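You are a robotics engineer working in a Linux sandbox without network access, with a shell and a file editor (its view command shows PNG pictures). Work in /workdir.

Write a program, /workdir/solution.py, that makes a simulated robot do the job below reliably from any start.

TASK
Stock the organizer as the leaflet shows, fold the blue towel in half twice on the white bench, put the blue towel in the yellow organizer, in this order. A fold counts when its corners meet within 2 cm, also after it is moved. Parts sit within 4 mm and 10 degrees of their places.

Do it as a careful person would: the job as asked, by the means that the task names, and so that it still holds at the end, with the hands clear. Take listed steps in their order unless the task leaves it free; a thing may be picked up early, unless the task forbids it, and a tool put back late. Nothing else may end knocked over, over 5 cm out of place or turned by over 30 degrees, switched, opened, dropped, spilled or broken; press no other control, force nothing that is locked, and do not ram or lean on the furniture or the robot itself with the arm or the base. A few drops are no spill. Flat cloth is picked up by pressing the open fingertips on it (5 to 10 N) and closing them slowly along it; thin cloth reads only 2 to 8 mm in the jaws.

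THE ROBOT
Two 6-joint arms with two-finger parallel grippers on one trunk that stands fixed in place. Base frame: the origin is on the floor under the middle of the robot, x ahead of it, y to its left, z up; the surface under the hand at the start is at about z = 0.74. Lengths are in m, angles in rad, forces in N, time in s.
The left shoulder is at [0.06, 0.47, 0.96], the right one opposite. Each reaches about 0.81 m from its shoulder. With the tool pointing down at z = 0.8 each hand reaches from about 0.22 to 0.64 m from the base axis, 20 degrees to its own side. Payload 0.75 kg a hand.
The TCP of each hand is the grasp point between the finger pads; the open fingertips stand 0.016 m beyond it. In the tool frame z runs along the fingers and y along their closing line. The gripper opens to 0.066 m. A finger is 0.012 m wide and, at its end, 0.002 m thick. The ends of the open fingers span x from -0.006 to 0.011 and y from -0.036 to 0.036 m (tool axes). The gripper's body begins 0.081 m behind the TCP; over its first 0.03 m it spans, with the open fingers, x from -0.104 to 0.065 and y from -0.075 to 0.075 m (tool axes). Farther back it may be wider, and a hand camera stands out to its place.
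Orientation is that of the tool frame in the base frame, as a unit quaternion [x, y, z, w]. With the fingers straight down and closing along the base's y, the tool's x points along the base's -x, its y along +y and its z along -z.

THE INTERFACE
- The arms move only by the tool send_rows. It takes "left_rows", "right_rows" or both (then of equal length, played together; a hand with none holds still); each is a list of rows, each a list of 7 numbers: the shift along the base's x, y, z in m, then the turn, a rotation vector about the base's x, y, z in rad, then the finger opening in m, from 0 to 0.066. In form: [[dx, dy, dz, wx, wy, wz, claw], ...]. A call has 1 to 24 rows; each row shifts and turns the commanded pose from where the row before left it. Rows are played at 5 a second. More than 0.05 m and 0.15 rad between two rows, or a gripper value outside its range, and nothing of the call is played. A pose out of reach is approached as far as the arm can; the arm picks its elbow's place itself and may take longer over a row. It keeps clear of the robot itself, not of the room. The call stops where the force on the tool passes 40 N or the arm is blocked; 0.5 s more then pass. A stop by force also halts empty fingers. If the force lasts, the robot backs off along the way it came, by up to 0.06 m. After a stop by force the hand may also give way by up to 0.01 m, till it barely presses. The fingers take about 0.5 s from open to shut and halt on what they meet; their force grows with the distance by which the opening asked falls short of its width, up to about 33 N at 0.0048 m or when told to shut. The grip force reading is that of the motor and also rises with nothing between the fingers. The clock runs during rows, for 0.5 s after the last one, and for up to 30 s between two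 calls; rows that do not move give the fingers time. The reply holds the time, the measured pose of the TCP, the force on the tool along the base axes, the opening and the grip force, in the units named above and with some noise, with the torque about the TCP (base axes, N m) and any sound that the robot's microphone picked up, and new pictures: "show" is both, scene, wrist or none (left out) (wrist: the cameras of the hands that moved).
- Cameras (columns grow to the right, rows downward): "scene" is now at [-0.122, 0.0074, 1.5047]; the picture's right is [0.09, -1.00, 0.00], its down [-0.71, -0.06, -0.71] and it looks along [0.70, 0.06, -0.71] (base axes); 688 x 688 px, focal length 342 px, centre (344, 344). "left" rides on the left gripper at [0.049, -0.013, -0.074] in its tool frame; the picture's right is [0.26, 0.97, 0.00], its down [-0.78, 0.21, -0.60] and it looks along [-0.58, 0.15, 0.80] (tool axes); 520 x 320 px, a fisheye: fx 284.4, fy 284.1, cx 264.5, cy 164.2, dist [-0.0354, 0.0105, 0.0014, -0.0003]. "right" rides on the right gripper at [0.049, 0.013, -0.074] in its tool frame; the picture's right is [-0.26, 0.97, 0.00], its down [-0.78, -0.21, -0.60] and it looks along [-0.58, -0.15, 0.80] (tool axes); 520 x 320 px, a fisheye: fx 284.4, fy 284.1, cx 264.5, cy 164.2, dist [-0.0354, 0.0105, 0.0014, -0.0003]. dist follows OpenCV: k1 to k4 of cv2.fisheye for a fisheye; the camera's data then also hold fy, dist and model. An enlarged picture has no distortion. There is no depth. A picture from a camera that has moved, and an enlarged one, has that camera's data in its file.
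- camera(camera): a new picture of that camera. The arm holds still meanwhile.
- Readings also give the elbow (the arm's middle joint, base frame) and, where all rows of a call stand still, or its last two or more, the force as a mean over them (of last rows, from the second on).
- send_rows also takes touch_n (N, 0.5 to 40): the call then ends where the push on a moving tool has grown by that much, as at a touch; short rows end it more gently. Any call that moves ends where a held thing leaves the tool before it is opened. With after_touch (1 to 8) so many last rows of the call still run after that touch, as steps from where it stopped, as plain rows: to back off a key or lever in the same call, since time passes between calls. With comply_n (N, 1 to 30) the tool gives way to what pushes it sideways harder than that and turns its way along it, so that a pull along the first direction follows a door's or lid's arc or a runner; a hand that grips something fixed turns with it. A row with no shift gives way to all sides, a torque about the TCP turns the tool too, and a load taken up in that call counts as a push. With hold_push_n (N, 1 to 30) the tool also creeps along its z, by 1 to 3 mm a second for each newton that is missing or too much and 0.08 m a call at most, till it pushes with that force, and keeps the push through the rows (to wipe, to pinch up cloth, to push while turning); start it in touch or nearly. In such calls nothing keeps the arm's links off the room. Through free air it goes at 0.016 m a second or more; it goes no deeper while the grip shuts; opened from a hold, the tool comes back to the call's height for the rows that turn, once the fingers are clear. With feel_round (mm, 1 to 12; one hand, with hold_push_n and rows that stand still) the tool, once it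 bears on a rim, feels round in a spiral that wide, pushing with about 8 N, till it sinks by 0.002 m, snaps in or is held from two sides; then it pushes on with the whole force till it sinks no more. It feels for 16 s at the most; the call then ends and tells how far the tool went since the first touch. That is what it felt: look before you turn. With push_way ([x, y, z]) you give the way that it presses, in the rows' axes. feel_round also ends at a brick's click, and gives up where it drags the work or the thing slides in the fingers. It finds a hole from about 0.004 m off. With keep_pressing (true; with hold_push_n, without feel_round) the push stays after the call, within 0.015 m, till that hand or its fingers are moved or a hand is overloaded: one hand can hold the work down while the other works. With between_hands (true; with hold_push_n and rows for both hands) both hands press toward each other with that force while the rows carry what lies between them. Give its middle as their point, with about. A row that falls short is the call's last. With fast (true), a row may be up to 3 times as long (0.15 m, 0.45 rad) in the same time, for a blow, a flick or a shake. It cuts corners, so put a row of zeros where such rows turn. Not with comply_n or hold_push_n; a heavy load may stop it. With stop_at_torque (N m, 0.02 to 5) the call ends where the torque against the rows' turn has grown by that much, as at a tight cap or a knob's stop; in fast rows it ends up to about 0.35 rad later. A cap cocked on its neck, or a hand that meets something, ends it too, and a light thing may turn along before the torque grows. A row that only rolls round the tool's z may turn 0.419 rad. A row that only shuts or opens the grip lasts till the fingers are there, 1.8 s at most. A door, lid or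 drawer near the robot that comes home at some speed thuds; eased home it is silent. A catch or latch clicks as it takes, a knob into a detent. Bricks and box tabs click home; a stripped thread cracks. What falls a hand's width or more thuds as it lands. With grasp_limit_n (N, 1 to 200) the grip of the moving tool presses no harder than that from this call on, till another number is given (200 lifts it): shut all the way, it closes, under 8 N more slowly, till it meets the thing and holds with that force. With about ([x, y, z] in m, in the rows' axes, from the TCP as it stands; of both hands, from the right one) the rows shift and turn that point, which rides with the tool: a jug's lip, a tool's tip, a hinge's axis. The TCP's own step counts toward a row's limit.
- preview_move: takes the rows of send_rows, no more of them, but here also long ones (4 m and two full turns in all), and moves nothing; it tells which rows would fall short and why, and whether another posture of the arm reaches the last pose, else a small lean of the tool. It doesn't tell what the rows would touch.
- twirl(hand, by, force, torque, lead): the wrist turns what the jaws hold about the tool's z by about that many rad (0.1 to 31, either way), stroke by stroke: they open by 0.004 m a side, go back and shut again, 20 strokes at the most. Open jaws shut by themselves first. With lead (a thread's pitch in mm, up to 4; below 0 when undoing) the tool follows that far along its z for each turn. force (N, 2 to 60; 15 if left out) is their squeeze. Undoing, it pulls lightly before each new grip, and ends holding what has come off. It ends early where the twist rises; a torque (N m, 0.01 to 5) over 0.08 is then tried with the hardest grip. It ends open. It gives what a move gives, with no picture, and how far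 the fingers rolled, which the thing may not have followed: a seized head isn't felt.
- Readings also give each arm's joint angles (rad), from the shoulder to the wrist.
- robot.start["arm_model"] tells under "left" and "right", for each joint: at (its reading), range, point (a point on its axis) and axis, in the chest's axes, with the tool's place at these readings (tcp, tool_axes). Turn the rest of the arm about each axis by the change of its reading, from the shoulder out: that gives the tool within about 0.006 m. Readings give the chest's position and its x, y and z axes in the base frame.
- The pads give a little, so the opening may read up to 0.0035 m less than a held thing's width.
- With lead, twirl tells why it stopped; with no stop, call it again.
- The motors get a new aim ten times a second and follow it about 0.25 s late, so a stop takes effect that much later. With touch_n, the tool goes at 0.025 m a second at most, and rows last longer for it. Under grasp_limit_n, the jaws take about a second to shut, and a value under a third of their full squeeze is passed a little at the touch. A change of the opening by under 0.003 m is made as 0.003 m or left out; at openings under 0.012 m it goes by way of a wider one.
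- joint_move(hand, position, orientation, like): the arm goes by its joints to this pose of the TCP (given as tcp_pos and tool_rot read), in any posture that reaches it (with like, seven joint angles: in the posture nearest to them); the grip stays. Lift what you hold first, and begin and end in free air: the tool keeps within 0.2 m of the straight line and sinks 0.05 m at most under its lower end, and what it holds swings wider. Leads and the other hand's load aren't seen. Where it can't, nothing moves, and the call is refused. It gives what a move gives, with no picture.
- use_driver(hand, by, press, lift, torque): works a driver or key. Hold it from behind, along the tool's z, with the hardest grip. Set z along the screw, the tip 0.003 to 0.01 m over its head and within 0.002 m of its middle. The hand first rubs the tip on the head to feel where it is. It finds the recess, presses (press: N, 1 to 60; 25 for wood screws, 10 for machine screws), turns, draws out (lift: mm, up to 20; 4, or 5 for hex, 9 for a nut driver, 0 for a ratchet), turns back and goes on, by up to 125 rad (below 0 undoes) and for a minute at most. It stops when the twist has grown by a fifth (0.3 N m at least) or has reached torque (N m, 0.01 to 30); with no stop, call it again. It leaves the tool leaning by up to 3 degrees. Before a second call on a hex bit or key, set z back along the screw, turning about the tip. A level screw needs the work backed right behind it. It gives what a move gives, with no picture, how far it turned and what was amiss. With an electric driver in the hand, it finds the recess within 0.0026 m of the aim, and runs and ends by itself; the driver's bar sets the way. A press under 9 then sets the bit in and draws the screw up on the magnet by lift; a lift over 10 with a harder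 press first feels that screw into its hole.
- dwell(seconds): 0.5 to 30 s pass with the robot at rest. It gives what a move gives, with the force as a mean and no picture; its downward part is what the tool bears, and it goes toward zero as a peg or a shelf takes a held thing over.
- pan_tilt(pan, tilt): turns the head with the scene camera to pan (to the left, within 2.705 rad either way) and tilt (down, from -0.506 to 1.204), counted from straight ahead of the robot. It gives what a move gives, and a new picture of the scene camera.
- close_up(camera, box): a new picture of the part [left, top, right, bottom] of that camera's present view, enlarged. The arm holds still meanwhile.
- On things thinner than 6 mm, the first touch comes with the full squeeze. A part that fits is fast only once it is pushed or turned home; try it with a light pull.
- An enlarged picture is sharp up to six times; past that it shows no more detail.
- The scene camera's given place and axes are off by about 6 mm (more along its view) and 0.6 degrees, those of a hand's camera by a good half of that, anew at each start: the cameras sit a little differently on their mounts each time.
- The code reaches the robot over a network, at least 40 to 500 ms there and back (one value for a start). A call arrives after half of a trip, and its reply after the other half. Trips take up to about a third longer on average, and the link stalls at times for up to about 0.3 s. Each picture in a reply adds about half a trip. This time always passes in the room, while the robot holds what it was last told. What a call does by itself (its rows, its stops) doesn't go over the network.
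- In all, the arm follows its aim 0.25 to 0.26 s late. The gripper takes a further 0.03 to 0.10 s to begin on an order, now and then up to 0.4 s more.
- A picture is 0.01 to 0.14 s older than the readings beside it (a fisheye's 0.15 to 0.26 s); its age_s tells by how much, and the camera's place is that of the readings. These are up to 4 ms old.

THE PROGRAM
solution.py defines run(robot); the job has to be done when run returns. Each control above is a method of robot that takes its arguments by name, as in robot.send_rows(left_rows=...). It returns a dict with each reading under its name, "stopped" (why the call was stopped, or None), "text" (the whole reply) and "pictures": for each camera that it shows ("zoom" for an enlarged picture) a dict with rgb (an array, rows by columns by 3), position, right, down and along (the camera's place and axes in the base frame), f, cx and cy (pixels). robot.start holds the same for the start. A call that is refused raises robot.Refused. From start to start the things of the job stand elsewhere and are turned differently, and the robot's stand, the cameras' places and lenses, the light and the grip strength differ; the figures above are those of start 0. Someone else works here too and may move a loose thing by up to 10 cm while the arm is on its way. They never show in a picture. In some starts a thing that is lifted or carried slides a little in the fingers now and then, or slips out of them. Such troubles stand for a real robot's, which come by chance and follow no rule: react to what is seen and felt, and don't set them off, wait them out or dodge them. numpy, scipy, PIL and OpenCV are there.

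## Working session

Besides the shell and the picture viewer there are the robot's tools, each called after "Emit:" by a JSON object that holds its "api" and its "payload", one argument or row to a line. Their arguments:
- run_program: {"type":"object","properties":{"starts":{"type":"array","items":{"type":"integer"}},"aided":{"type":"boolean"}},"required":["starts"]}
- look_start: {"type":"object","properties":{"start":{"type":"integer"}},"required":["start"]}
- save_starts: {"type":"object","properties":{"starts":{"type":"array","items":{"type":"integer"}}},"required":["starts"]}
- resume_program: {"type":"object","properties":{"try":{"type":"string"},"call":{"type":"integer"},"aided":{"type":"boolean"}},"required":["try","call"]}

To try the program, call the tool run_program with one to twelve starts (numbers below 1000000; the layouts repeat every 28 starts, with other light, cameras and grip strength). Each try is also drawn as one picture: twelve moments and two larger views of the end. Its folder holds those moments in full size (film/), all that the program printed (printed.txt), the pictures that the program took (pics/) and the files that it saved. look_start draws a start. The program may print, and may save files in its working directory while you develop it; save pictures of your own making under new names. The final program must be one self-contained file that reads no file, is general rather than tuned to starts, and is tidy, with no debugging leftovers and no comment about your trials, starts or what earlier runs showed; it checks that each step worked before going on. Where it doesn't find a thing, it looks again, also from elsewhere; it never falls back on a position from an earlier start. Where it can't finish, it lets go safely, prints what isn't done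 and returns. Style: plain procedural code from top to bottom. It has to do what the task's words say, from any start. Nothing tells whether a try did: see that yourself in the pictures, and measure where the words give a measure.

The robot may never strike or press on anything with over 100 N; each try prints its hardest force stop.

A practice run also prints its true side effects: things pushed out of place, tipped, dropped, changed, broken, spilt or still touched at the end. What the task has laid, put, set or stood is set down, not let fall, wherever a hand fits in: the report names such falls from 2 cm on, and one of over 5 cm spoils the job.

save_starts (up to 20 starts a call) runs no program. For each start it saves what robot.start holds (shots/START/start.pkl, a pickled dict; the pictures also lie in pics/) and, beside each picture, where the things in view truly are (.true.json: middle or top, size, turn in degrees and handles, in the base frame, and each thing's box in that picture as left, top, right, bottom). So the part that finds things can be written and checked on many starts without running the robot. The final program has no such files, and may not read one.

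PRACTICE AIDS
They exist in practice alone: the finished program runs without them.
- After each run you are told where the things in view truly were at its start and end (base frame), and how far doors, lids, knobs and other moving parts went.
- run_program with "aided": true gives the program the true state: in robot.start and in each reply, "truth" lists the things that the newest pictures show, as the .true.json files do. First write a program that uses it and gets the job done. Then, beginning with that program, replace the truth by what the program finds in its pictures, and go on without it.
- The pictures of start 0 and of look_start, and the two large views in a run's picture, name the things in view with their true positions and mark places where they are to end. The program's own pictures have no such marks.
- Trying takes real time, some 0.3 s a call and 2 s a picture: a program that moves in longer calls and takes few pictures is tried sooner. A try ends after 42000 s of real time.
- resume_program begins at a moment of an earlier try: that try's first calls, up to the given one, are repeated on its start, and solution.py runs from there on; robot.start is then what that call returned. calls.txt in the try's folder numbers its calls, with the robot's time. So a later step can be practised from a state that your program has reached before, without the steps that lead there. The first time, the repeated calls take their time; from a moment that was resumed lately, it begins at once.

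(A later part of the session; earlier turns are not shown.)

```bash
cd /workdir; sed -n 1,400p dev/p5_towel.py
```

```text
# ---------------------------------------------------------------- seeing the towel

CLOTH = BENCH + 0.002
SIDES = np.array([0.297, 0.333])
# Where the towel is, where grips on it have failed, and toward which heading its corners lie while it is folded.
TOWEL = {'middle': np.array([0.5, 0.3]), 'missed': [], 'loose': None}


def is_blue(rgb):
    colour = cv2.GaussianBlur(rgb.astype(np.float32), (0, 0), 0.7)
    return (colour[..., 2] > 1.25 * colour[..., 0] + 4) & (colour[..., 2] > 1.05 * colour[..., 1])


def area_of(outline):
    return cross(outline, np.roll(outline, -1, 0)).sum() / 2


def centre_of(outline):
    ahead = np.roll(outline, -1, 0)
    return cross(outline, ahead) @ (outline + ahead) / (6 * area_of(outline))


def towel_outline(camera):
    """The outline of the towel on the bench, counterclockwise in steps of 2 mm."""
    grid = level_grid((0.55, 0.2), 0.68, 0.001, CLOTH)[260:-300]
    blue = is_blue(sample(camera, grid)) & (grid[..., :2] @ TOP['inward'][1] > TOP['edges'][1])
    blue = cv2.morphologyEx(blue.astype(np.uint8), cv2.MORPH_CLOSE, np.ones((3, 3)))
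    contours = cv2.findContours(blue, cv2.RETR_EXTERNAL, cv2.CHAIN_APPROX_NONE)[0]
    contour = max(contours, key=cv2.contourArea, default=None)
    if contour is None or cv2.contourArea(contour) < 4000:
        return None
    points = grid[contour[:, 0, 1], contour[:, 0, 0], :2]
    points = (np.roll(points, 1, 0) + points + np.roll(points, -1, 0)) / 3
    if area_of(points) < 0:
        points = points[::-1]
    along = np.r_[0, np.cumsum(norm(np.diff(points, axis=0)))]
    return np.column_stack([np.interp(np.arange(0, along[-1], 0.002), along, points[:, k]) for k in (0, 1)])


def outline_corners(outline):
    """The points of the outline that can be taken between the fingers, with how much each is like a true corner."""
    ahead, behind = np.roll(outline, -14, 0) - outline, np.roll(outline, 14, 0) - outline
    angles = np.arctan2(cross(ahead, behind), (ahead * behind).sum(1)) % (2 * np.pi)
    found = []
    for index in np.argsort(angles):
        if angles[index] > 2.45:
            break
        if any(norm(outline[index] - other['point']) < 0.04 for other in found):
            continue
        straight = []
        for way in (1, -1):
            side = outline[(index + way * np.arange(2, 160)) % len(outline)]
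            lengths = [n for n in range(8, 158, 6) if np.abs(cross(side[:n] - side[0], unit(side[n] - side[0]))).max() < 0.004]
            straight.append(0.002 * max(lengths, default=4))
        square = np.exp(-((angles[index] - np.pi / 2) / 0.6) ** 2)
        found.append({'point': outline[index], 'inward': unit(unit(ahead[index]) + unit(behind[index])),
                      'angle': angles[index], 'straight': straight,
                      'quality': square * (0.4 + 0.3 * sum(min(length / 0.15, 1) for length in straight))})
    return found


def edge_length(pair):
    return norm(pair['left']['point'] - pair['right']['point'])


def frame_of(pair):
    """The ways along the edge between two corners, from right to left, and away from the robot."""
    along = unit(pair['left']['point'] - pair['right']['point'])
    return along, np.array([along[1], -along[0]])


def box_of(outline):
    """The smallest box round an outline: its middle, its long and short side and the long one's heading."""
    middle, (a, b), angle = cv2.minAreaRect(outline.astype(np.float32))
    return np.array(middle), max(a, b), min(a, b), np.radians(angle) + np.pi / 2 * (b > a)


def fit_sides(outline):
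    """Where the outline's four sides meet, counterclockwise from near right, how much of each corner is missing, and how crooked the sides are."""
    middle, _, _, angle = box_of(outline)
    turn = rot_z(wrap(4 * angle) / 4)[:2, :2]
    local = (outline - middle) @ turn
    room, lines, crooked = np.abs(local).max(0) - np.abs(local), [], 0
    for axis, sign in ((0, -1), (1, -1), (0, 1), (1, 1)):
        points = local[(sign * local[:, axis] > 0) & (room[:, axis] < 0.06) & (room[:, 1 - axis] > 0.035)]
        if len(points) < 20:
            return None, np.full(4, np.inf), np.inf
        slope, offset = np.polyfit(points[:, 1 - axis], points[:, axis], 1)
        crooked = max(crooked, np.abs(points[:, axis] - slope * points[:, 1 - axis] - offset).max())
        lines.append(np.r_[np.roll([1, -slope], axis), -offset])
    meets = np.cross(lines, np.roll(lines, -1, 0))
    corners = middle + meets[:, :2] / meets[:, 2:] @ turn.T
    return corners, cKDTree(outline).query(corners)[0], crooked


def side_lengths(corners):
    """The lengths of the near, right, far and left side."""
    return norm(corners - np.roll(corners, 1, 0))


def look_at_towel(robot):
    """The towel's outline in the scene camera's view."""
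    stand_aside(robot)
    middle = at(TOWEL['middle'], CLOTH)
    for half in (0.25, 0.36, 0.6, 0.3):
        camera = scene_zoom(robot, middle, half)
        outline = towel_outline(camera)
        if outline is not None:
            middle = at(centre_of(outline), CLOTH)
            pixels = project(camera, np.column_stack([outline, np.full(len(outline), CLOTH)]))
            if pixels.min() > 4 and (pixels.max(0) < np.subtract(camera['rgb'].shape[1::-1], 5)).all():
                TOWEL['middle'] = middle[:2]
                TOWEL['camera'] = camera  #dev
                learn_offset(outline)  #dev
                return outline
    raise GiveUp('the towel is not to be seen')


def corner_in(camera, corner, within=0.025):
    """Where a camera shows this corner, or None."""
    grid = level_grid(corner['point'], within + 0.007, 0.0005, CLOTH)
    blue = cv2.morphologyEx(is_blue(sample(camera, grid)).astype(np.uint8), cv2.MORPH_OPEN, np.ones((3, 3)))
    shifts = grid[blue > 0, :2] - corner['point']
    if len(shifts) < 200:
        return None
    depth = shifts @ corner['inward'] + 0.3 * np.abs(cross(shifts, corner['inward']))
    shift = shifts[depth < depth.min() + 0.001].mean(0)
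    return corner['point'] + shift if norm(shift) < within else None


def edge_in(camera, point, front, level=CLOTH):
    """How far beyond a point a camera shows the towel's edge that faces this heading. Or None."""
    steps = np.stack(np.meshgrid(np.arange(0.025, -0.025, -0.0005), np.arange(-0.025, 0.025, 0.001)), -1)
    blue = is_blue(sample(camera, on_organizer(steps, level, np.r_[point, front])))
    rows = blue.any(1) & ~blue[:, 0]
    return np.percentile(steps[0, np.argmax(blue[rows], 1), 0], 70) if rows.sum() > 15 else None


# ---------------------------------------------------------------- handling cloth

BODY_RIMS = np.array([np.add(middle, np.multiply(half, (x, y, 1))) for middle, half in BODY for x in (-1, 1)
                      for y in np.linspace(-1, 1, int(half[1] / 0.012) + 1)])


def leaning(hand, point, axes, toward, angles, tip=None):
    """The poses with the fingertips at a point that lean further by these angles toward a heading, and which of them are possible."""
    axes = rot_z(toward) @ rot_y(-angles) @ rot_z(-toward) @ axes
    positions = point - np.einsum('nij,nj->ni', axes, low_tip(axes) if tip is None else tip + 0 * axes[:, 0])
    fine = reaches(hand, positions, axes) & reaches(hand, positions - 0.008 * UP, axes)
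    return positions, axes, fine & (sunk(TOP['heights'], BODY_RIMS, positions, axes) < -0.006)


def reaching(hand, point, yaw, lean=0, pitch=0, toward=None, most=1.2, tip=None):
    """The pose with the fingertips at a point that leans so much, or more or less toward a heading as the reach asks for. Or None."""
    toward = bearing(point - SHOULDER[hand]) if toward is None else toward
    more = np.arange(-max(lean, 0), most, 0.02)
    positions, axes, fine = leaning(hand, point, rot_y(pitch) @ tool(yaw, lean), toward, more, tip)
    best = np.argmin(np.abs(more) + 25 * strain(hand, positions, axes) + 10 * ~fine)
    return (positions[best], axes[best]) if fine.any() else None


def level_tips(hand, point, yaw, lean=0, most=0.8):
    """As reaching, with both fingertips at the same height."""
    outward = heading(yaw) @ (point - SHOULDER[hand])[:2] > 0
    return reaching(hand, point, yaw, lean, 0, yaw if outward else yaw + np.pi, most - lean if outward else min(most, 0.5))


def effort(hand, pose):
    return np.arccos(min(-pose[1][2, 2], 1)) + 15 * strain(hand, *pose)


def rolled(pose, yaw, angle):
    """The pose turned about its fingertips so that the finger to the left of the heading yaw stands higher."""
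    axes = rot(angle * at(heading(yaw), 0)) @ pose[1]
    return pose[0] + (pose[1] - axes) @ low_tip(axes), axes


def tips(hand):
    return point_of(hand, ARM[hand]['tip'])


def holds_cloth(hand):
    return 'tip' in ARM[hand] and ARM[hand]['width'] > 0.0008


def follow_on(robot, paths, **options):
    """Follows the paths to their ends, also where the joints' friction is read as a force and stops the call."""
    count, done = max(map(len, paths.values())), 0
    paths = {hand: [tcp(hand)] + path + path[-1:] * (count - len(path)) for hand, path in paths.items()}
    for _ in range(3):
        reply = follow(robot, {hand: path[done + 1:] for hand, path in paths.items()}, **options)
        if not reply['stopped']:
            break
        done = min(np.argmin(sum(norm([pose[0] for pose in path] - tcp(hand)[0]) for hand, path in paths.items())), count - 1)
    return reply


def hover(robot, grips, show='wrist'):
    """Brings each hand's open fingertips over the pose of its grip. Returns the hands' cameras."""
    paths = {}
    for hand, grip in grips.items():
        (position, axes), path = grip['pose'], [tcp(hand)]
        if norm((path[0][0] - position)[:2]) > 0.05:
            path += line(hand, path[-1], (at(position, 0.89) - 0.03 * axes[:, 2] * [1, 1, 0], axes), 0.048)
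        paths[hand] = path[1:] + line(hand, path[-1], (position + 0.035 * UP, axes), 0.048)
        ARM[hand]['grip'] = grip['opening']
    if not show:
        return follow_on(robot, paths)
    pictures = follow_on(robot, {hand: path + path[-1:] * 3 for hand, path in paths.items()}, show=show)['pictures']
    return {hand: hand_camera(pictures[hand], hand, ARM[hand]['read'], ARM[hand]['error']) if hand in pictures
            else hand_view(robot, hand) for hand in grips}


def press_down(robot, grips):
    """Sets the fingertips down from just over their poses, making up for where the joints' friction leaves them."""
    poses = {hand: grip['pose'] for hand, grip in grips.items()}
    follow(robot, {hand: line(hand, tcp(hand), (position + 0.01 * UP, axes), 0.02) for hand, (position, axes) in poses.items()})
    depths = {hand: np.interp(norm(tcp(hand)[0] - SHOULDER[hand]), [0.35, 0.55], [0.004, 0.007]) for hand in grips}
    follow(robot, {hand: line(hand, tcp(hand), (position - at(0.5 * (tcp(hand)[0] - position), depths[hand]), axes), 0.007)
                   for hand, (position, axes) in poses.items()})
    for hand, grip in grips.items():
        ARM[hand].update(tip=low_tip(grip['pose'][1]), yaw=grip['yaw'], lean=grip.get('lean', 0), pitch=0, inner=grip.get('inner', 0))
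    log('    down', *[(mm(tcp(hand)[0] - p), mm(turn_between(a, tcp(hand)[1]))) for hand, (p, a) in poses.items()])


def bear_down(robot, grips, push):
    """Builds up the push under the fingertips and makes up for how the soft arms bend under it, so that both fingers bear alike."""
    for ahead in (push, 0, 0, 0, 0):
        commands, slants = {}, []
        for hand, grip in grips.items():
            (position, axes), outward = tcp(hand), at(unit((tcp(hand)[0] - SHOULDER[hand])[:2]), 0)
            slants.append(axes[2, 1] - grip['pose'][1][2, 1])
            turn = 0.002 * ahead * np.cross(UP, outward) + 1.3 * slants[-1] * np.cross(UP, axes[:, 1])
            commands[hand] = [(-0.0008 * share * ahead * outward, rot(share * turn) @ DOWN) for share in (0, 0.3, 0.6, 1, 1)]
        log('    bear', *[(mm(tcp(hand)[0] - grip['pose'][0]), mm(slant), ARM[hand]['force']) for slant, (hand, grip) in zip(slants, grips.items())])
        if not ahead and np.abs(slants).max() < 0.004:
            break
        send(robot, commands, {hand: [ARM[hand]['grip']] * 4 for hand in grips}, hold_push_n=push, push_way=[0, 0, -1])


def rub(robot, goals, push, step=0.007):
    """Moves each hand's fingers slowly to an opening while their tips press and drift by a shift."""
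    start = {hand: ARM[hand]['grip'] for hand in goals}
    shares = np.linspace(0, 1, int(max(abs(opening - start[hand]) for hand, (opening, _) in goals.items()) / step) + 2)
    for _ in range(3):
        shares = np.r_[shares[0], shares[0], shares, 1]
        reply = send(robot, {hand: [(share * at(drift, 0), DOWN) for share in shares] for hand, (_, drift) in goals.items()},
                     {hand: start[hand] + (opening - start[hand]) * shares[1:] for hand, (opening, _) in goals.items()},
                     hold_push_n=push, push_way=[0, 0, -1])
        if not reply['stopped']:
            break
        done = min((ARM[hand]['width'] - start[hand]) / (opening - start[hand]) for hand, (opening, _) in goals.items())
        shares = np.unique(np.r_[shares[shares > done], 1])
    for hand, (opening, _) in goals.items():
        ARM[hand]['slack'][1], ARM[hand]['grip'] = 1, opening
    log('    rubbed', *[(mm(tips(hand)), ARM[hand]['width']) for hand in goals])


def raise_tips(robot, hands, height):
    follow_on(robot, {hand: line(hand, tcp(hand), (tcp(hand)[0] + (BENCH + height - tips(hand)[2]) * UP, tcp(hand)[1]), 0.012)
                      for hand in hands})


def leave_cloth(robot, hands):
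    """Raises the hands, which open wide once they are off the cloth."""
    level = max(tips(hand)[2] for hand in hands) - BENCH
    if min(ARM[hand]['grip'] for hand in hands) < 0.045:
        raise_tips(robot, hands, level + 0.012)
        send(robot, {hand: [ARM[hand]['read']] * 2 for hand in hands}, {hand: [0.05] for hand in hands})
    raise_tips(robot, hands, level + 0.05)
    for hand in hands:
        del ARM[hand]['tip']


def let_go(robot, hands, opening=0.03):
    send(robot, {hand: [ARM[hand]['read']] * 3 for hand in hands}, {hand: [0.012, opening] for hand in hands})
    leave_cloth(robot, hands)


def close_on_cloth(robot, grips, push=7, step=0.007, tries=1, level=False):
    """Presses the open fingertips down and closes them slowly. Tells whether all of them hold cloth, and else lets go."""
    empty = grips
    for more in range(tries):
        if more:
            hover(robot, empty, None)
        press_down(robot, empty)
        if level:
            bear_down(robot, empty, push + 3 * more)
            count = int(max(grip['opening'] for grip in empty.values()) / step) + 1
            send(robot, {hand: [ARM[hand]['read']] * (count + 1) for hand in empty},
                 {hand: np.linspace(grip['opening'], 0, count + 1)[1:] for hand, grip in empty.items()})
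            for hand in empty:
                ARM[hand]['slack'][1] = 1
            log('    shut', *[(mm(tcp(hand)[0] - grip['pose'][0]), ARM[hand]['width'], ARM[hand]['force']) for hand, grip in empty.items()])
        else:
            rub(robot, {hand: (0, grip['drift']) for hand, grip in empty.items()}, push + 3 * more, step)
        raise_tips(robot, empty, 0.014)
        log('    closed', *[(hand, ARM[hand]['width'], nearest_true(tips(hand))) for hand in empty])
        empty = {hand: dict(grip, opening=grip['opening'] + 0.006) for hand, grip in empty.items() if not holds_cloth(hand)}
        if not empty:
            return True
    let_go(robot, list(grips))
    return False


def grip_yaw(hand, corner, turn, across=False):
    """The yaw for taking a corner that is then turned by so much, closing along its middle line or across it. Or None."""
    point, options = at(corner['point'] + (0.024 if across else 0.008) * corner['inward'], CLOTH), []
    outward = bearing(point - SHOULDER[hand])
    for skew in (0, 0.25, -0.25) + (0.5, -0.5) * across:
        for half in (0, np.pi):
            yaw = outward + wrap(bearing(corner['inward']) + np.pi / 2 * (not across) + skew + half - outward)
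            pose = level_tips(hand, point, yaw, most=0.8 if across else 0.5)
            twist = max(abs(yaw - outward), abs(yaw + turn - outward))
            if pose is not None and twist < 2.6:
                options.append((effort(hand, pose) + abs(skew) + 0.1 * twist, yaw))
    return min(options, default=(0, None))[1]


def can_take(hand, corner, turn):
    free = room_at(corner['point']) > 0.01 and organizer_gap(corner['point']) > 0.035
    return ((free or beyond_tray(corner['point'] + 0.03 * corner['inward']) < -0.025)
            and any(grip_yaw(hand, corner, turn, across) is not None for across in (False, True)))


def nip(robot, hand, corner, turn):
    """Takes a corner by its tip, with one finger on the cloth and the other pressed on the bench just outside it."""
    corner, yaw = dict(corner), grip_yaw(hand, corner, turn)
    if yaw is None:
        return False
    side = np.sign(heading(yaw + np.pi / 2) @ corner['inward'])
    for bite in (0.026, 0.03):
        middle = bite * corner['inward'] - (bite + 0.01) / 2 * side * heading(yaw + np.pi / 2)
        pose = level_tips(hand, at(corner['point'] + middle, CLOTH), yaw, most=0.56)
        grip = {'pose': pose, 'yaw': yaw, 'opening': bite + 0.01, 'drift': (0, 0)}
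        seen = None if pose is None else corner_in(hover(robot, {hand: grip})[hand], corner)
        if seen is None:
            log('   nip: not seen', hand, pose is None)
            break
        log('   nip', hand, 'seen', mm(seen - corner['point']), 'effort %.2f' % effort(hand, pose), nearest_true(at(seen, CLOTH)))
        grip['pose'] = rolled((pose[0] + at(seen - corner['point'], 0), pose[1]), yaw, 0.05 * side)
        grip['inner'] = side
        if close_on_cloth(robot, {hand: grip}, step=0.013):
            return True
        corner['point'] = seen
    return False


def pinch(robot, hand, corner, turn, inset=0.026, opening=OPEN):
    """Takes a corner with a finger on either side of it."""
    yaw = grip_yaw(hand, corner, turn, across=True)
    pose = None if yaw is None else level_tips(hand, at(corner['point'] + inset * corner['inward'], CLOTH), yaw)
    if pose is None:
        return False
    log('   pinch', hand, 'effort %.2f' % effort(hand, pose), nearest_true(at(corner['point'], CLOTH)))
    grip = {'pose': pose, 'yaw': yaw, 'opening': opening, 'drift': (0, 0)}
    seen = corner_in(hover(robot, {hand: grip})[hand], corner)
    if seen is not None:
        grip['pose'] = pose[0] + at(seen - corner['point'], 0), pose[1]
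    return close_on_cloth(robot, {hand: grip}, step=0.01)


def take_corner(robot, hand, corner, turn):
    if nip(robot, hand, corner, turn) or pinch(robot, hand, corner, turn) or pinch(robot, hand, corner, turn, 0.036):
        return True
    TOWEL['missed'].append(corner['point'])
    return False


def take_top_corner(robot, hand, corner, turn):
    """Takes only the uppermost layer at a corner, if it can."""
    return pinch(robot, hand, corner, turn, 0.03, 0.04) or take_corner(robot, hand, corner, turn)


def cloth_path(hand, points):
    """The poses that bring the holding fingertips to these points (x, y, z, yaw, lean, pitch), as far as they reach."""
    path = [tcp(hand)]
    for point in np.array(points):
        pose = reaching(hand, point[:3], *point[3:], tip=ARM[hand]['tip'])
        if pose is None: log('    OUT OF REACH', hand, point)  #dev
        path.append(pose or path[-1])
    return path[1:]


def lead_cloth(robot, ways, step=0.03):
    """Leads the held cloth through each hand's points (x, y, z, yaw and maybe lean and pitch). Tells whether all of them still hold it."""
    starts = {hand: [*tips(hand), ARM[hand]['yaw'], ARM[hand]['lean'], ARM[hand]['pitch']] for hand in ways}
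    ways = {hand: np.array([starts[hand]] + [[*point, *starts[hand][len(point):]] for point in way]) for hand, way in ways.items()}
    lengths = np.max([norm(np.diff(way, axis=0) * [1, 1, 1, 0.2, 0.2, 0.2]) for way in ways.values()], axis=0)
    along = np.r_[0, np.cumsum(lengths + 1e-6)]
    shares, paths = np.linspace(0, along[-1], int(along[-1] / step) + 2)[1:], {}
    for hand, way in ways.items():
        paths[hand] = cloth_path(hand, np.column_stack([np.interp(shares, along, column) for column in way.T]))
        ARM[hand]['yaw'], ARM[hand]['lean'], ARM[hand]['pitch'] = way[-1, 3:]
    follow_on(robot, paths)
    return all(map(holds_cloth, ways))
```

```bash
cd /workdir; sed -n 400,720p dev/p5_towel.py; cat dev/e41.py dev/e44.py dev/x_gath.py
```

```text
def smooth_out(robot, hands):
    """Sets the held corners down where they are and lets go, stroking those that are held by their tips outward."""
    for _ in range(2):
        if max(abs(tips(hand)[2] - CLOTH - 0.004) for hand in hands) > 0.003:
            lead_cloth(robot, {hand: [[*tips(hand)[:2], CLOTH + 0.004, ARM[hand]['yaw']]] for hand in hands}, 0.012)
    send(robot, {hand: [ARM[hand]['read']] * 2 for hand in hands}, {hand: [0.012 if ARM[hand]['inner'] else 0.05] for hand in hands})
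    ends = {hand: tips(hand)[:2] - 0.019 * ARM[hand]['inner'] * heading(ARM[hand]['yaw'] + np.pi / 2) for hand in hands if ARM[hand]['inner']}
    if ends:
        lead_cloth(robot, {hand: [[*end, CLOTH + z, ARM[hand]['yaw']] for z in (0.003, -0.003)] for hand, end in ends.items()}, 0.007)
    leave_cloth(robot, hands)


def shove(robot, point, end, turn, level=CLOTH):
    """Presses the open fingertips on the towel and slides and turns it with them. Tells whether a hand reaches."""
    shares = np.linspace(0, 1, int(max(norm(end - point) / 0.02, abs(turn) / 0.1)) + 2)

    def path(hand, yaw, shares):
        return [level_tips(hand, at(point + share * (end - point), level), yaw + share * turn) for share in shares]

    options = []
    for hand in ARM:
        for yaw in bearing((point + end) / 2 - SHOULDER[hand][:2]) - turn / 2 + np.linspace(-1.2, 1.2, 9):
            poses = path(hand, yaw, np.linspace(0, 1, 7))
            if all(pose is not None for pose in poses):
                options.append((max(effort(hand, pose) for pose in poses), hand, yaw))
    if not options:
        return False
    _, hand, yaw = min(options)
    poses = [pose for pose in path(hand, yaw, shares) if pose is not None]
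    grips = {hand: {'pose': (poses[0][0] + 0.002 * UP, poses[0][1]), 'yaw': yaw, 'opening': OPEN}}
    hover(robot, grips)
    press_down(robot, grips)
    lower = min(tips(hand)[2] - level - 0.002, 0.01) * UP
    follow(robot, {hand: [(position + lower, axes) for position, axes in poses[:1] + poses]}, hold_push_n=14, push_way=[0, 0, -1])
    log('   shoved', hand, mm(tcp(hand)[0] - poses[-1][0]), mm(turn_between(poses[-1][1], tcp(hand)[1])), ARM[hand]['force'])
    leave_cloth(robot, [hand])
    TOWEL['middle'] = end
    return True


def hands_gap(left, right):
    points = gripper_points(0.03)[::3]
    return cKDTree(left[0] + points @ left[1].T).query(right[0] + points @ right[1].T)[0].min()


def wheel(robot, middle, axis, half, place, turn):
    """Presses a hand on each end of the towel, so far from its middle along the heading axis,
    and slides and turns it with both, keeping it taut. Tells whether they reach."""
    def path(hand, yaw, count):
        return [reaching(hand, at(middle + share * (place - middle) + SIDE[hand] * (half + min(0.03 * share, 0.007)) * heading(axis + share * turn),
                                  CLOTH), yaw + share * turn, most=0.9) for share in np.linspace(0, 1, count)]

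    options = {hand: [(yaw, path(hand, yaw, 6)) for yaw in axis + np.arange(-4, 4) * np.pi / 4] for hand in ARM}
    options = {hand: [(yaw, poses) for yaw, poses in found if None not in poses and abs(yaw_of(hand, poses[-1]) - yaw_of(hand, poses[0]) - turn) < 1]
               for hand, found in options.items()}
    choices = [(min(min(map(hands_gap, left, right)), 0.06) - 0.01 * max(effort('left', pose) for pose in left)
                - 0.01 * max(effort('right', pose) for pose in right) - 0.002 * (abs(yaw_of('left', left[0])) + abs(yaw_of('right', right[0]) - 1)), a, b)
               for a, left in options['left'] for b, right in options['right'] if min(map(hands_gap, left, right)) > 0.025]
    if not choices:
        return False
    yaws = dict(zip(ARM, max(choices)[1:]))
    paths = {hand: path(hand, yaw, int(max(norm(place - middle) / 0.02, abs(turn) / 0.1)) + 4) for hand, yaw in yaws.items()}
    log('   wheel', max(choices), axis, turn)
    grips = {hand: {'pose': (poses[0][0] + 0.002 * UP, poses[0][1]), 'yaw': yaws[hand], 'opening': 0} for hand, poses in paths.items()}
    hover(robot, grips, None)
    press_down(robot, grips)
    follow(robot, {hand: [(position + min(tips(hand)[2] - CLOTH - 0.002, 0.01) * UP, axes) for position, axes in poses[:1] * 2 + poses]
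                   for hand, poses in paths.items()}, hold_push_n=8, push_way=[0, 0, -1])
    log('   wheeled', *[(mm(tcp(hand)[0] - paths[hand][-1][0]), ARM[hand]['force']) for hand in ARM])
    leave_cloth(robot, list(ARM))
    TOWEL['middle'] = place
    return True


# ---------------------------------------------------------------- pulling the towel open

def room_at(points):
    """How far points are inside the free part of the bench."""
    return np.min([bench_margin(points), organizer_gap(points), leaflet_gap(points)], axis=0)


def within_reach(hand, points):
    return (0.2 < norm(points - SHOULDER[hand][:2])) & (norm(points - SHOULDER[hand][:2]) < 0.655)


def worth_trying(outline):
    """The outline's corners other than the ends of a fold, those counting less where a grip has failed."""
    return [dict(corner, quality=corner['quality'] * 0.2 ** sum(norm(corner['point'] - point) < 0.03 for point in TOWEL['missed']))
            for corner in outline_corners(outline) if TOWEL['loose'] is None or corner['inward'] @ heading(TOWEL['loose']) < -0.4]


def trail(body, way, lengths):
    """A flat thing is dragged by a point, its middle lying at body from there. Returns its turn and its travel."""
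    arm = 1.2 * norm(body)
    before = wrap(bearing(-body) - way)
    after = 2 * np.arctan(np.tan(before / 2) * np.exp(-lengths / arm))
    return after - before, lengths + arm * np.log(np.cos(before / 2) ** 2 / np.cos(after / 2) ** 2)


def possible_drags(hand, hull, centre, corner):
    """For each drag by this corner that the room allows: its end, the towel's turn and the towel's travel."""
    point, lengths, drags = corner['point'], np.arange(0.04, 0.5, 0.025), []
    least = min(room_at(hull).min() - 0.02, 0.0)
    for way in bearing(point - centre) + np.radians(np.arange(-90, 91, 10)):
        turns, travels = trail(centre - point, way, lengths)
        ends = point + lengths[:, None] * heading(way)
        hulls = ends[:, None] + (hull - point) @ np.swapaxes(rot_z(turns), 1, 2)[:, :2, :2]
        fine = (room_at(hulls).min(1) > least) & (room_at(ends) > 0.035) & within_reach(hand, ends) & (organizer_gap(ends) > 0.055)
        for k in range(np.argmin(np.r_[fine, False])):
            drags.append({'hand': hand, 'corner': corner, 'end': ends[k], 'turn': turns[k], 'travel': travels[k],
                          'way': way, 'hull': hulls[k], 'body': centre - point})
    return drags


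def carried(drag, points):
    return drag['end'] + (points - drag['corner']['point']) @ rot_z(drag['turn'])[:2, :2].T


def plan_drag(outline, history):
    """The drag that pulls out the most cloth or brings a corner to the right hand, also counting the next one. Or None."""
    hull = cv2.approxPolyDP(cv2.convexHull(outline.astype(np.float32)), 0.006, True)[:, 0].astype(float)
    centre, corners = centre_of(outline), worth_trying(outline)
    for corner in corners:
        out = unit(corner['point'] - centre)
        corner['short'] = max(norm(SIDES) - np.ptp(hull @ out), 0)
        corner['fresh'] = 1 / (1 + 3 * sum(weight * max(out @ way, 0) ** 4 for way, weight in history))

    def gain(drag):
        corner, right = drag['corner'], SHOULDER['right'][:2]
        spread = min(drag['travel'], 1.6 * corner['short'] + 0.02, 0.28)
        handed = ramp(norm(drag['end'] - right), 0.68, 0.6) - ramp(norm(corner['point'] - right), 0.68, 0.6)
        return corner['quality'] * corner['fresh'] * (spread + 0.25 * max(handed, 0)) * (1 - 0.25 * abs(drag['turn']))

    best = (0, None)
    for corner in corners:
        hand = next((hand for hand in ARM if can_take(hand, corner, 0)), None)
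        drags = sorted(possible_drags(hand, hull, centre, corner) if hand else [], key=lambda drag: -gain(drag))
        for drag in drags[:6] + drags[6::12]:
            later = [0]
            for other in corners:
                moved = dict(other, point=carried(drag, other['point']))
                if other is not corner and other['quality'] > 0.25 and within_reach('left', moved['point']) and room_at(moved['point']) > 0.01:
                    later += map(gain, possible_drags('left', drag['hull'], carried(drag, centre), moved))
            score = gain(drag) + 0.3 * max(later) + 0.1 * min(room_at(drag['hull']).min(), 0)
            if score > best[0]:
                best = (score, drag)
    return best[1]


def drag_towel(robot, drag):
    hand, corner = drag['hand'], drag['corner']
    if not take_corner(robot, hand, corner, drag['turn']):
        return False
    start, way = tips(hand)[:2], []
    length = norm(drag['end'] - start)
    for gone in np.linspace(0, length, 8)[1:]:
        way.append([*(start + gone * unit(drag['end'] - start)), CLOTH + min(0.014, 0.004 + 0.2 * (length - gone)),
                    ARM[hand]['yaw'] + trail(drag['body'], drag['way'], gone)[0]])
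    lead_cloth(robot, {hand: way})
    smooth_out(robot, [hand])
    TOWEL['middle'] = carried(drag, corner['point'] + drag['body'])
    return True


def fold_corner():
    """Where the towel's near right corner is to lie for folding."""
    x = max(TOP['edges'][0] + 0.04, 0.3)
    return np.array([x, max(organizer_corners()[:, 1].max() + 0.04, np.interp(x, [0.3, 0.4], [0.01, -0.04]))])


def hang_out(robot, hand):
    """Lifts the towel by the one hand that holds it till it hangs free, and draws it out on the bench."""
    (x, y), start, yaw = fold_corner(), tips(hand)[:2], wrap(ARM[hand]['yaw'])
    first, last = ((x + 0.1, y + 0.05), (x + 0.12, y + 0.42)) if hand == 'left' else ((x + 0.06, y + 0.08), (x + 0.16, y + 0.06))
    first, last, ARM[hand]['yaw'] = np.array(first), np.array(last), yaw
    end = -0.5 * SIDE[hand] + np.clip(yaw + 0.5 * SIDE[hand], -1.2, 1.2)
    ARM[hand]['lean'], TOWEL['loose'] = 0, None
    lead_cloth(robot, {hand: [[*start, max(tips(hand)[2], BENCH + 0.12), yaw], [start[0], max(start[1], first[1] - 0.1), BENCH + 0.35, end],
                              [*first, BENCH + 0.45, end]]}, 0.04)
    robot.dwell(seconds=1)
    lead_cloth(robot, {hand: [[*(first + share * (last - first)), BENCH + z, end]
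                              for share, z in ((0.12, 0.39), (0.45, 0.24), (0.85, 0.08), (1, 0.02))]})
    smooth_out(robot, [hand])
    TOWEL['middle'] = (first + last) / 2


def shake_out(robot, outline):
    """Hangs a tangled towel from one point, which leaves a true corner lying free at its other end."""
    corners = sorted(worth_trying(outline), key=lambda corner: -corner['quality'])
    for hand, corner in [(hand, corner) for hand in ARM for corner in corners if corner['quality'] > 0.15 and can_take(hand, corner, 0)][:1]:
        if take_top_corner(robot, hand, corner, 0):
            return hang_out(robot, hand)
    inside = outline[::10] + 0.03 * unit(centre_of(outline) - outline[::10])
    for hand in ARM:
        for point in inside[np.argsort(-room_at(inside))]:
            yaw = bearing(point - SHOULDER[hand][:2])
            pose = level_tips(hand, at(point, CLOTH + 0.003), yaw)
            if (pose is not None and (room_at(point) > 0.02 or beyond_tray(point) < -0.04)
                    and all(norm(point - missed) > 0.03 for missed in TOWEL['missed'])):
                grips = {hand: {'pose': pose, 'yaw': yaw, 'opening': OPEN, 'drift': (0, 0)}}
                hover(robot, grips)
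                TOWEL['missed'].append(point)
                return close_on_cloth(robot, grips, step=0.013) and hang_out(robot, hand)
    raise GiveUp('the towel lies out of reach')


def turn_for(pair):
    return wrap(np.pi / 2 - bearing(pair['left']['point'] - pair['right']['point']))


def best_pair(outline):
    """The two corners, one for each hand, that most likely are the ends of one edge. Returns that likelihood too."""
    corners, best = worth_trying(outline), (0, None)
    for pair in ({'right': right, 'left': left} for right in corners for left in corners if left is not right):
        edge, turn = bearing(pair['left']['point'] - pair['right']['point']), turn_for(pair)
        angles = np.array([wrap(edge - bearing(pair['right']['inward'])), wrap(bearing(pair['left']['inward']) - edge - np.pi)])
        square = np.exp(-np.sum(((angles * np.sign(angles.sum()) - np.pi / 4) / 0.55) ** 2))
        score = (np.sqrt(pair['left']['quality'] * pair['right']['quality']) * (0.25 + 0.75 * square) * (1 - 0.1 * abs(turn))
                 * ramp(edge_length(pair), 0.18, 0.27) * ramp(edge_length(pair), 0.36, 0.34)
                 * np.prod([ramp(norm(pair[hand]['point'] - SHOULDER[hand][:2]), 0.95, 0.58) for hand in ARM]))
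        if score > best[0] and abs(turn) < 1.9 and all(can_take(hand, pair[hand], turn) for hand in ARM):
            best = (score, pair)
    return best


def lead_edge(robot, stations, width, y, step=0.03):
    """Carries the edge held by both hands through stations (x, z over the bench), square to the robot, so wide and about y."""
    edge = tips('left') - tips('right')
    start = np.r_[(tips('left') + tips('right')) / 2, norm(edge), wrap(bearing(edge) - np.pi / 2)]
    goals = np.array([[x, y, BENCH + z, width, 0] for x, z in stations])
    states = np.vstack([np.linspace(start, goals[0], 7)[1:], goals[1:]])
    return lead_cloth(robot, {hand: [[*(state[:2] + SIDE[hand] * state[3] / 2 * heading(state[4] + np.pi / 2)), state[2],
                                      ARM[hand]['yaw'] + state[4] - start[4]] for state in states] for hand in ARM}, step)


def near_edge(y):
    return (TOP['edges'][0] - TOP['inward'][0, 1] * y) / TOP['inward'][0, 0]


def lay_over_edge(robot, hang, width, y, end):
    """Lowers the end of what hangs so long from the hands in front of the bench, and draws it over the edge onto the bench
    till the hands are at the end. So it comes to lie smooth, with nothing tucked under."""
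    edge, rest = near_edge(y), hang - 0.06
    x = max(edge - 0.055, 0.215)
    lead_edge(robot, [(x + 0.04, hang + 0.005), (x - 0.005, hang + 0.005)], width, y)
    note(robot.dwell(seconds=0.6))
    lead_edge(robot, [(x, rest)], width, y, 0.02)
    peek(robot, 'gap', at_=np.array([x + 0.03, y, BENCH + hang / 2]), half=0.22)
    return lead_edge(robot, [(edge + 0.25 * rest, 0.82 * rest), (edge + 0.68 * rest, 0.45 * rest + 0.01), (min(edge + rest, end - 0.04), 0.035),
                             (end - 0.025, 0.016), (end, 0.01)], width, y, 0.025)


def drop_out(robot):
    """Lays the towel down after a hand has lost it."""
    for hand in ARM:
        if 'tip' in ARM[hand] and not holds_cloth(hand):
            let_go(robot, [hand])
    for hand in ARM:
        if 'tip' in ARM[hand]:
            stand_aside(robot)
            hang_out(robot, hand)


def span():
    return norm(tips('left') - tips('right'))


def draw_taut(robot):
    """Parts the hands till the edge between them holds them back."""
    def part(step):
        before = span()
        lead_cloth(robot, {'left': [[*(tips('left') + [0, step, 0]), ARM['left']['yaw']]]}, 0.008)
        log('     part', mm(span()), mm(span() - before), ARM['left']['force'])
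        return span() - before

    while span() < 0.315 and part(0.015) > 0.009:
        pass
    part(-0.008)


def corner_again(robot, corner):
    """The corner as it lies now that the towel may have been shifted."""
    outline = towel_outline(scene_zoom(robot, at(corner['point'], CLOTH), 0.25))
    alike = [other for other in (outline_corners(outline) if outline is not None else [])
             if other['inward'] @ corner['inward'] > 0.7 and norm(other['point'] - corner['point']) < 0.07]
    return min(alike, key=lambda other: norm(other['point'] - corner['point']), default=corner)


def spread_towel(robot, pair, take):
    """Hangs the towel from two corners and lays it on the bench with them far from the robot. Tells whether it took hold."""
    if not take(robot, 'right', pair['right'], turn_for(pair)):
        return False
    if not take(robot, 'left', corner_again(robot, pair['left']), turn_for(pair)):
        smooth_out(robot, ['right'])
        return False
    (near, right), width, TOWEL['loose'] = fold_corner(), np.clip(span() - 0.01, 0.2, 0.29), None
    log('   spread', mm(edge_length(pair)), mm(span()), [ARM[hand]['width'] for hand in ARM])
    if (lead_cloth(robot, {hand: [[*tips(hand)[:2], BENCH + 0.08, ARM[hand]['yaw']]] for hand in ARM})
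            and lead_edge(robot, [(near, 0.33)], width, right + 0.012 + width / 2, 0.04)):
        draw_taut(robot)
    if not all(map(holds_cloth, ARM)):
        drop_out(robot)
        return True
    width, length = span(), SIDES[int(span() < 0.302)]
    y = right + 0.012 + width / 2
    end = min(near_edge(y) + length + 0.012, 0.045 + np.sqrt(0.73 ** 2 - (right + 0.482) ** 2))
    lay_over_edge(robot, length - 0.01, width, y, end)
    peek(robot, 'laid', at_=np.array([end - 0.15, y, CLOTH]), half=0.24)
    for hand in ARM:
        ARM[hand]['inner'] = abs(ARM[hand]['inner']) * np.sign(heading(ARM[hand]['yaw'] + np.pi / 2) @ [-1, -SIDE[hand]])
    smooth_out(robot, list(ARM))
    TOWEL['middle'] = np.array([end - length / 2, y])
    return True


def pull_in(robot, outline):
    """Draws a towel that hangs over the bench's near edge farther onto it. Tells whether there was room."""
    middle, way = centre_of(outline), min(room_at(outline[outline[:, 0] > outline[:, 0].mean()] + [0.07, 0]).min() + 0.06, 0.07)
    point = middle + [0.25 * np.ptp(outline[:, 0]), 0]
    return way > 0.02 and any(shove(robot, place, place + [way, 0], 0) for place in (point, middle))

def gathers():
    T = tc(); near = sorted(np.argsort(T[:, 0])[:2], key=lambda k: T[k, 2]) if not ORDER else ORDER[0]
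    if not ORDER:
        far = [k for k in range(4) if k not in near]; ORDER.extend([near, [[k for k in far if (k - n) % 2][0] for n in near]])
    return 'low %d top %d' % tuple(1e3 * norm(T[a] - T[b]) for a, b in zip(*ORDER)) + ' near%s far%s' % tuple(str(mm(T[o[1]] - T[o[0]])).replace(' ', '') for o in ORDER)
ORDER = []
def zip_up(robot, pair):
    along = frame_of(pair)[0]
    for k, d in enumerate(PAR['zip']):
        grips = {'left': side_grip('left', pair['right']['point'] + d * along, along, PAR['zo'])}
        dump(hover(robot, grips)['left'], 'z_l'); log('  zip', d, gathers())
        press_down(robot, grips)
        rub(robot, {'left': (PAR.get('zc', 0), (0, 0))}, PAR['zp'] + 3 * (k == 0))
        raise_tips(robot, ['left'], 0.009)
        peek(robot, 'zc', ['left']); log('   ', gathers())
        let_go(robot, ['left'], PAR['zo'])
def gather(robot, grips, layers):
    log('  final', gathers())
    held = close_on_cloth(robot, grips, PAR['push2'], level=True); log('   ', gathers())
    return held
def inset(hand, layers): return PAR['li'] if hand == 'left' else PAR['ri']
def run(robot):
    v = VAR[0] = pop(); PAR.update(src='085_start2/top04.pkl', zip=(), zo=0.05, zp=8, open2=0.058, push2=8, li=0.018, ri=0.014)
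    PAR.update(eval('dict(%s)' % v)); resumed(robot, PAR['src']); log('VARIANT', v)
    corners, sides = lies_as(look_at_towel(robot), [1, 0.5], 1.5); log(gathers())
    pair = side_middles(corners)
    for h in ARM: pair[h]['point'] += PAR.get('d' + h[0], -0.006) * frame_of(pair)[1]
    if fold_across(robot, pair, sides[0], 2): show(robot, 'F2')
    look_away(robot)

def lead_edge(robot, stations, width, y, step=0.03):
    return lead_cloth(robot, {'left': [[x, y, BENCH + z, -np.pi / 2] for x, z in stations]}, step)
def run(robot):
    v = VAR[0] = pop(); PAR.update(src='085_start2/top04.pkl', o=0.05, p=12, i=0.08, d=-0.005, step=0.007)
    PAR.update(eval('dict(%s)' % v)); resumed(robot, PAR['src']); log('VARIANT', v)
    corners, sides = lies_as(look_at_towel(robot), [1, 0.5], 1.5); log(gathers())
    pair = side_middles(corners); along, ahead = frame_of(pair); length = sides[0]
    grips = {'left': side_grip('left', pair['left']['point'] - PAR['i'] * along + PAR['d'] * ahead, along, PAR['o'])}
    hover(robot, grips, None)
    held = close_on_cloth(robot, grips, PAR['p'], PAR['step'], level=True); log('   ', gathers())
    if held:
        peek(robot, 'pinched', ['left'], half=0.18)
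        hang = length / 2 - 0.005; y = fold_corner()[1] + sides[1] / 2 - PAR['i']; end = near_edge(y) + 0.03 + hang
        lead_cloth(robot, {'left': [[*tips('left')[:2], BENCH + z, ARM['left']['yaw']] for z in (0.04, hang + 0.015)]}, 0.025)
        peek(robot, 'hang', ['left'], at_=at(tips('left')[:2], 0.83), half=0.18)
        lay_over_edge(robot, hang, 0, y, end)
        peek(robot, 'landed', at_=np.array([end - 0.08, y, 0.75]), half=0.18)
        send(robot, {'left': [(share * at([0.012, 0], 0.004), DOWN) for share in (0, 0.2, 0.6, 1, 1)]}, {'left': [0.012, 0.035, 0.05, 0.06]})
        leave_cloth(robot, ['left']); TOWEL['middle'] = np.array([end - length / 4, y])
        show(robot, 'F2')
    look_away(robot)
def gathers():
    T = tc(); near = sorted(np.argsort(T[:, 0])[:2], key=lambda k: T[k, 2]) if not ORDER else ORDER[0]
    if not ORDER:
        far = [k for k in range(4) if k not in near]; ORDER.extend([near, [[k for k in far if (k - n) % 2][0] for n in near]])
    return 'low %d top %d' % tuple(1e3 * norm(T[a] - T[b]) for a, b in zip(*ORDER)) + ' near%s far%s' % tuple(str(mm(T[o[1]] - T[o[0]])).replace(' ', '') for o in ORDER)
ORDER = []
```

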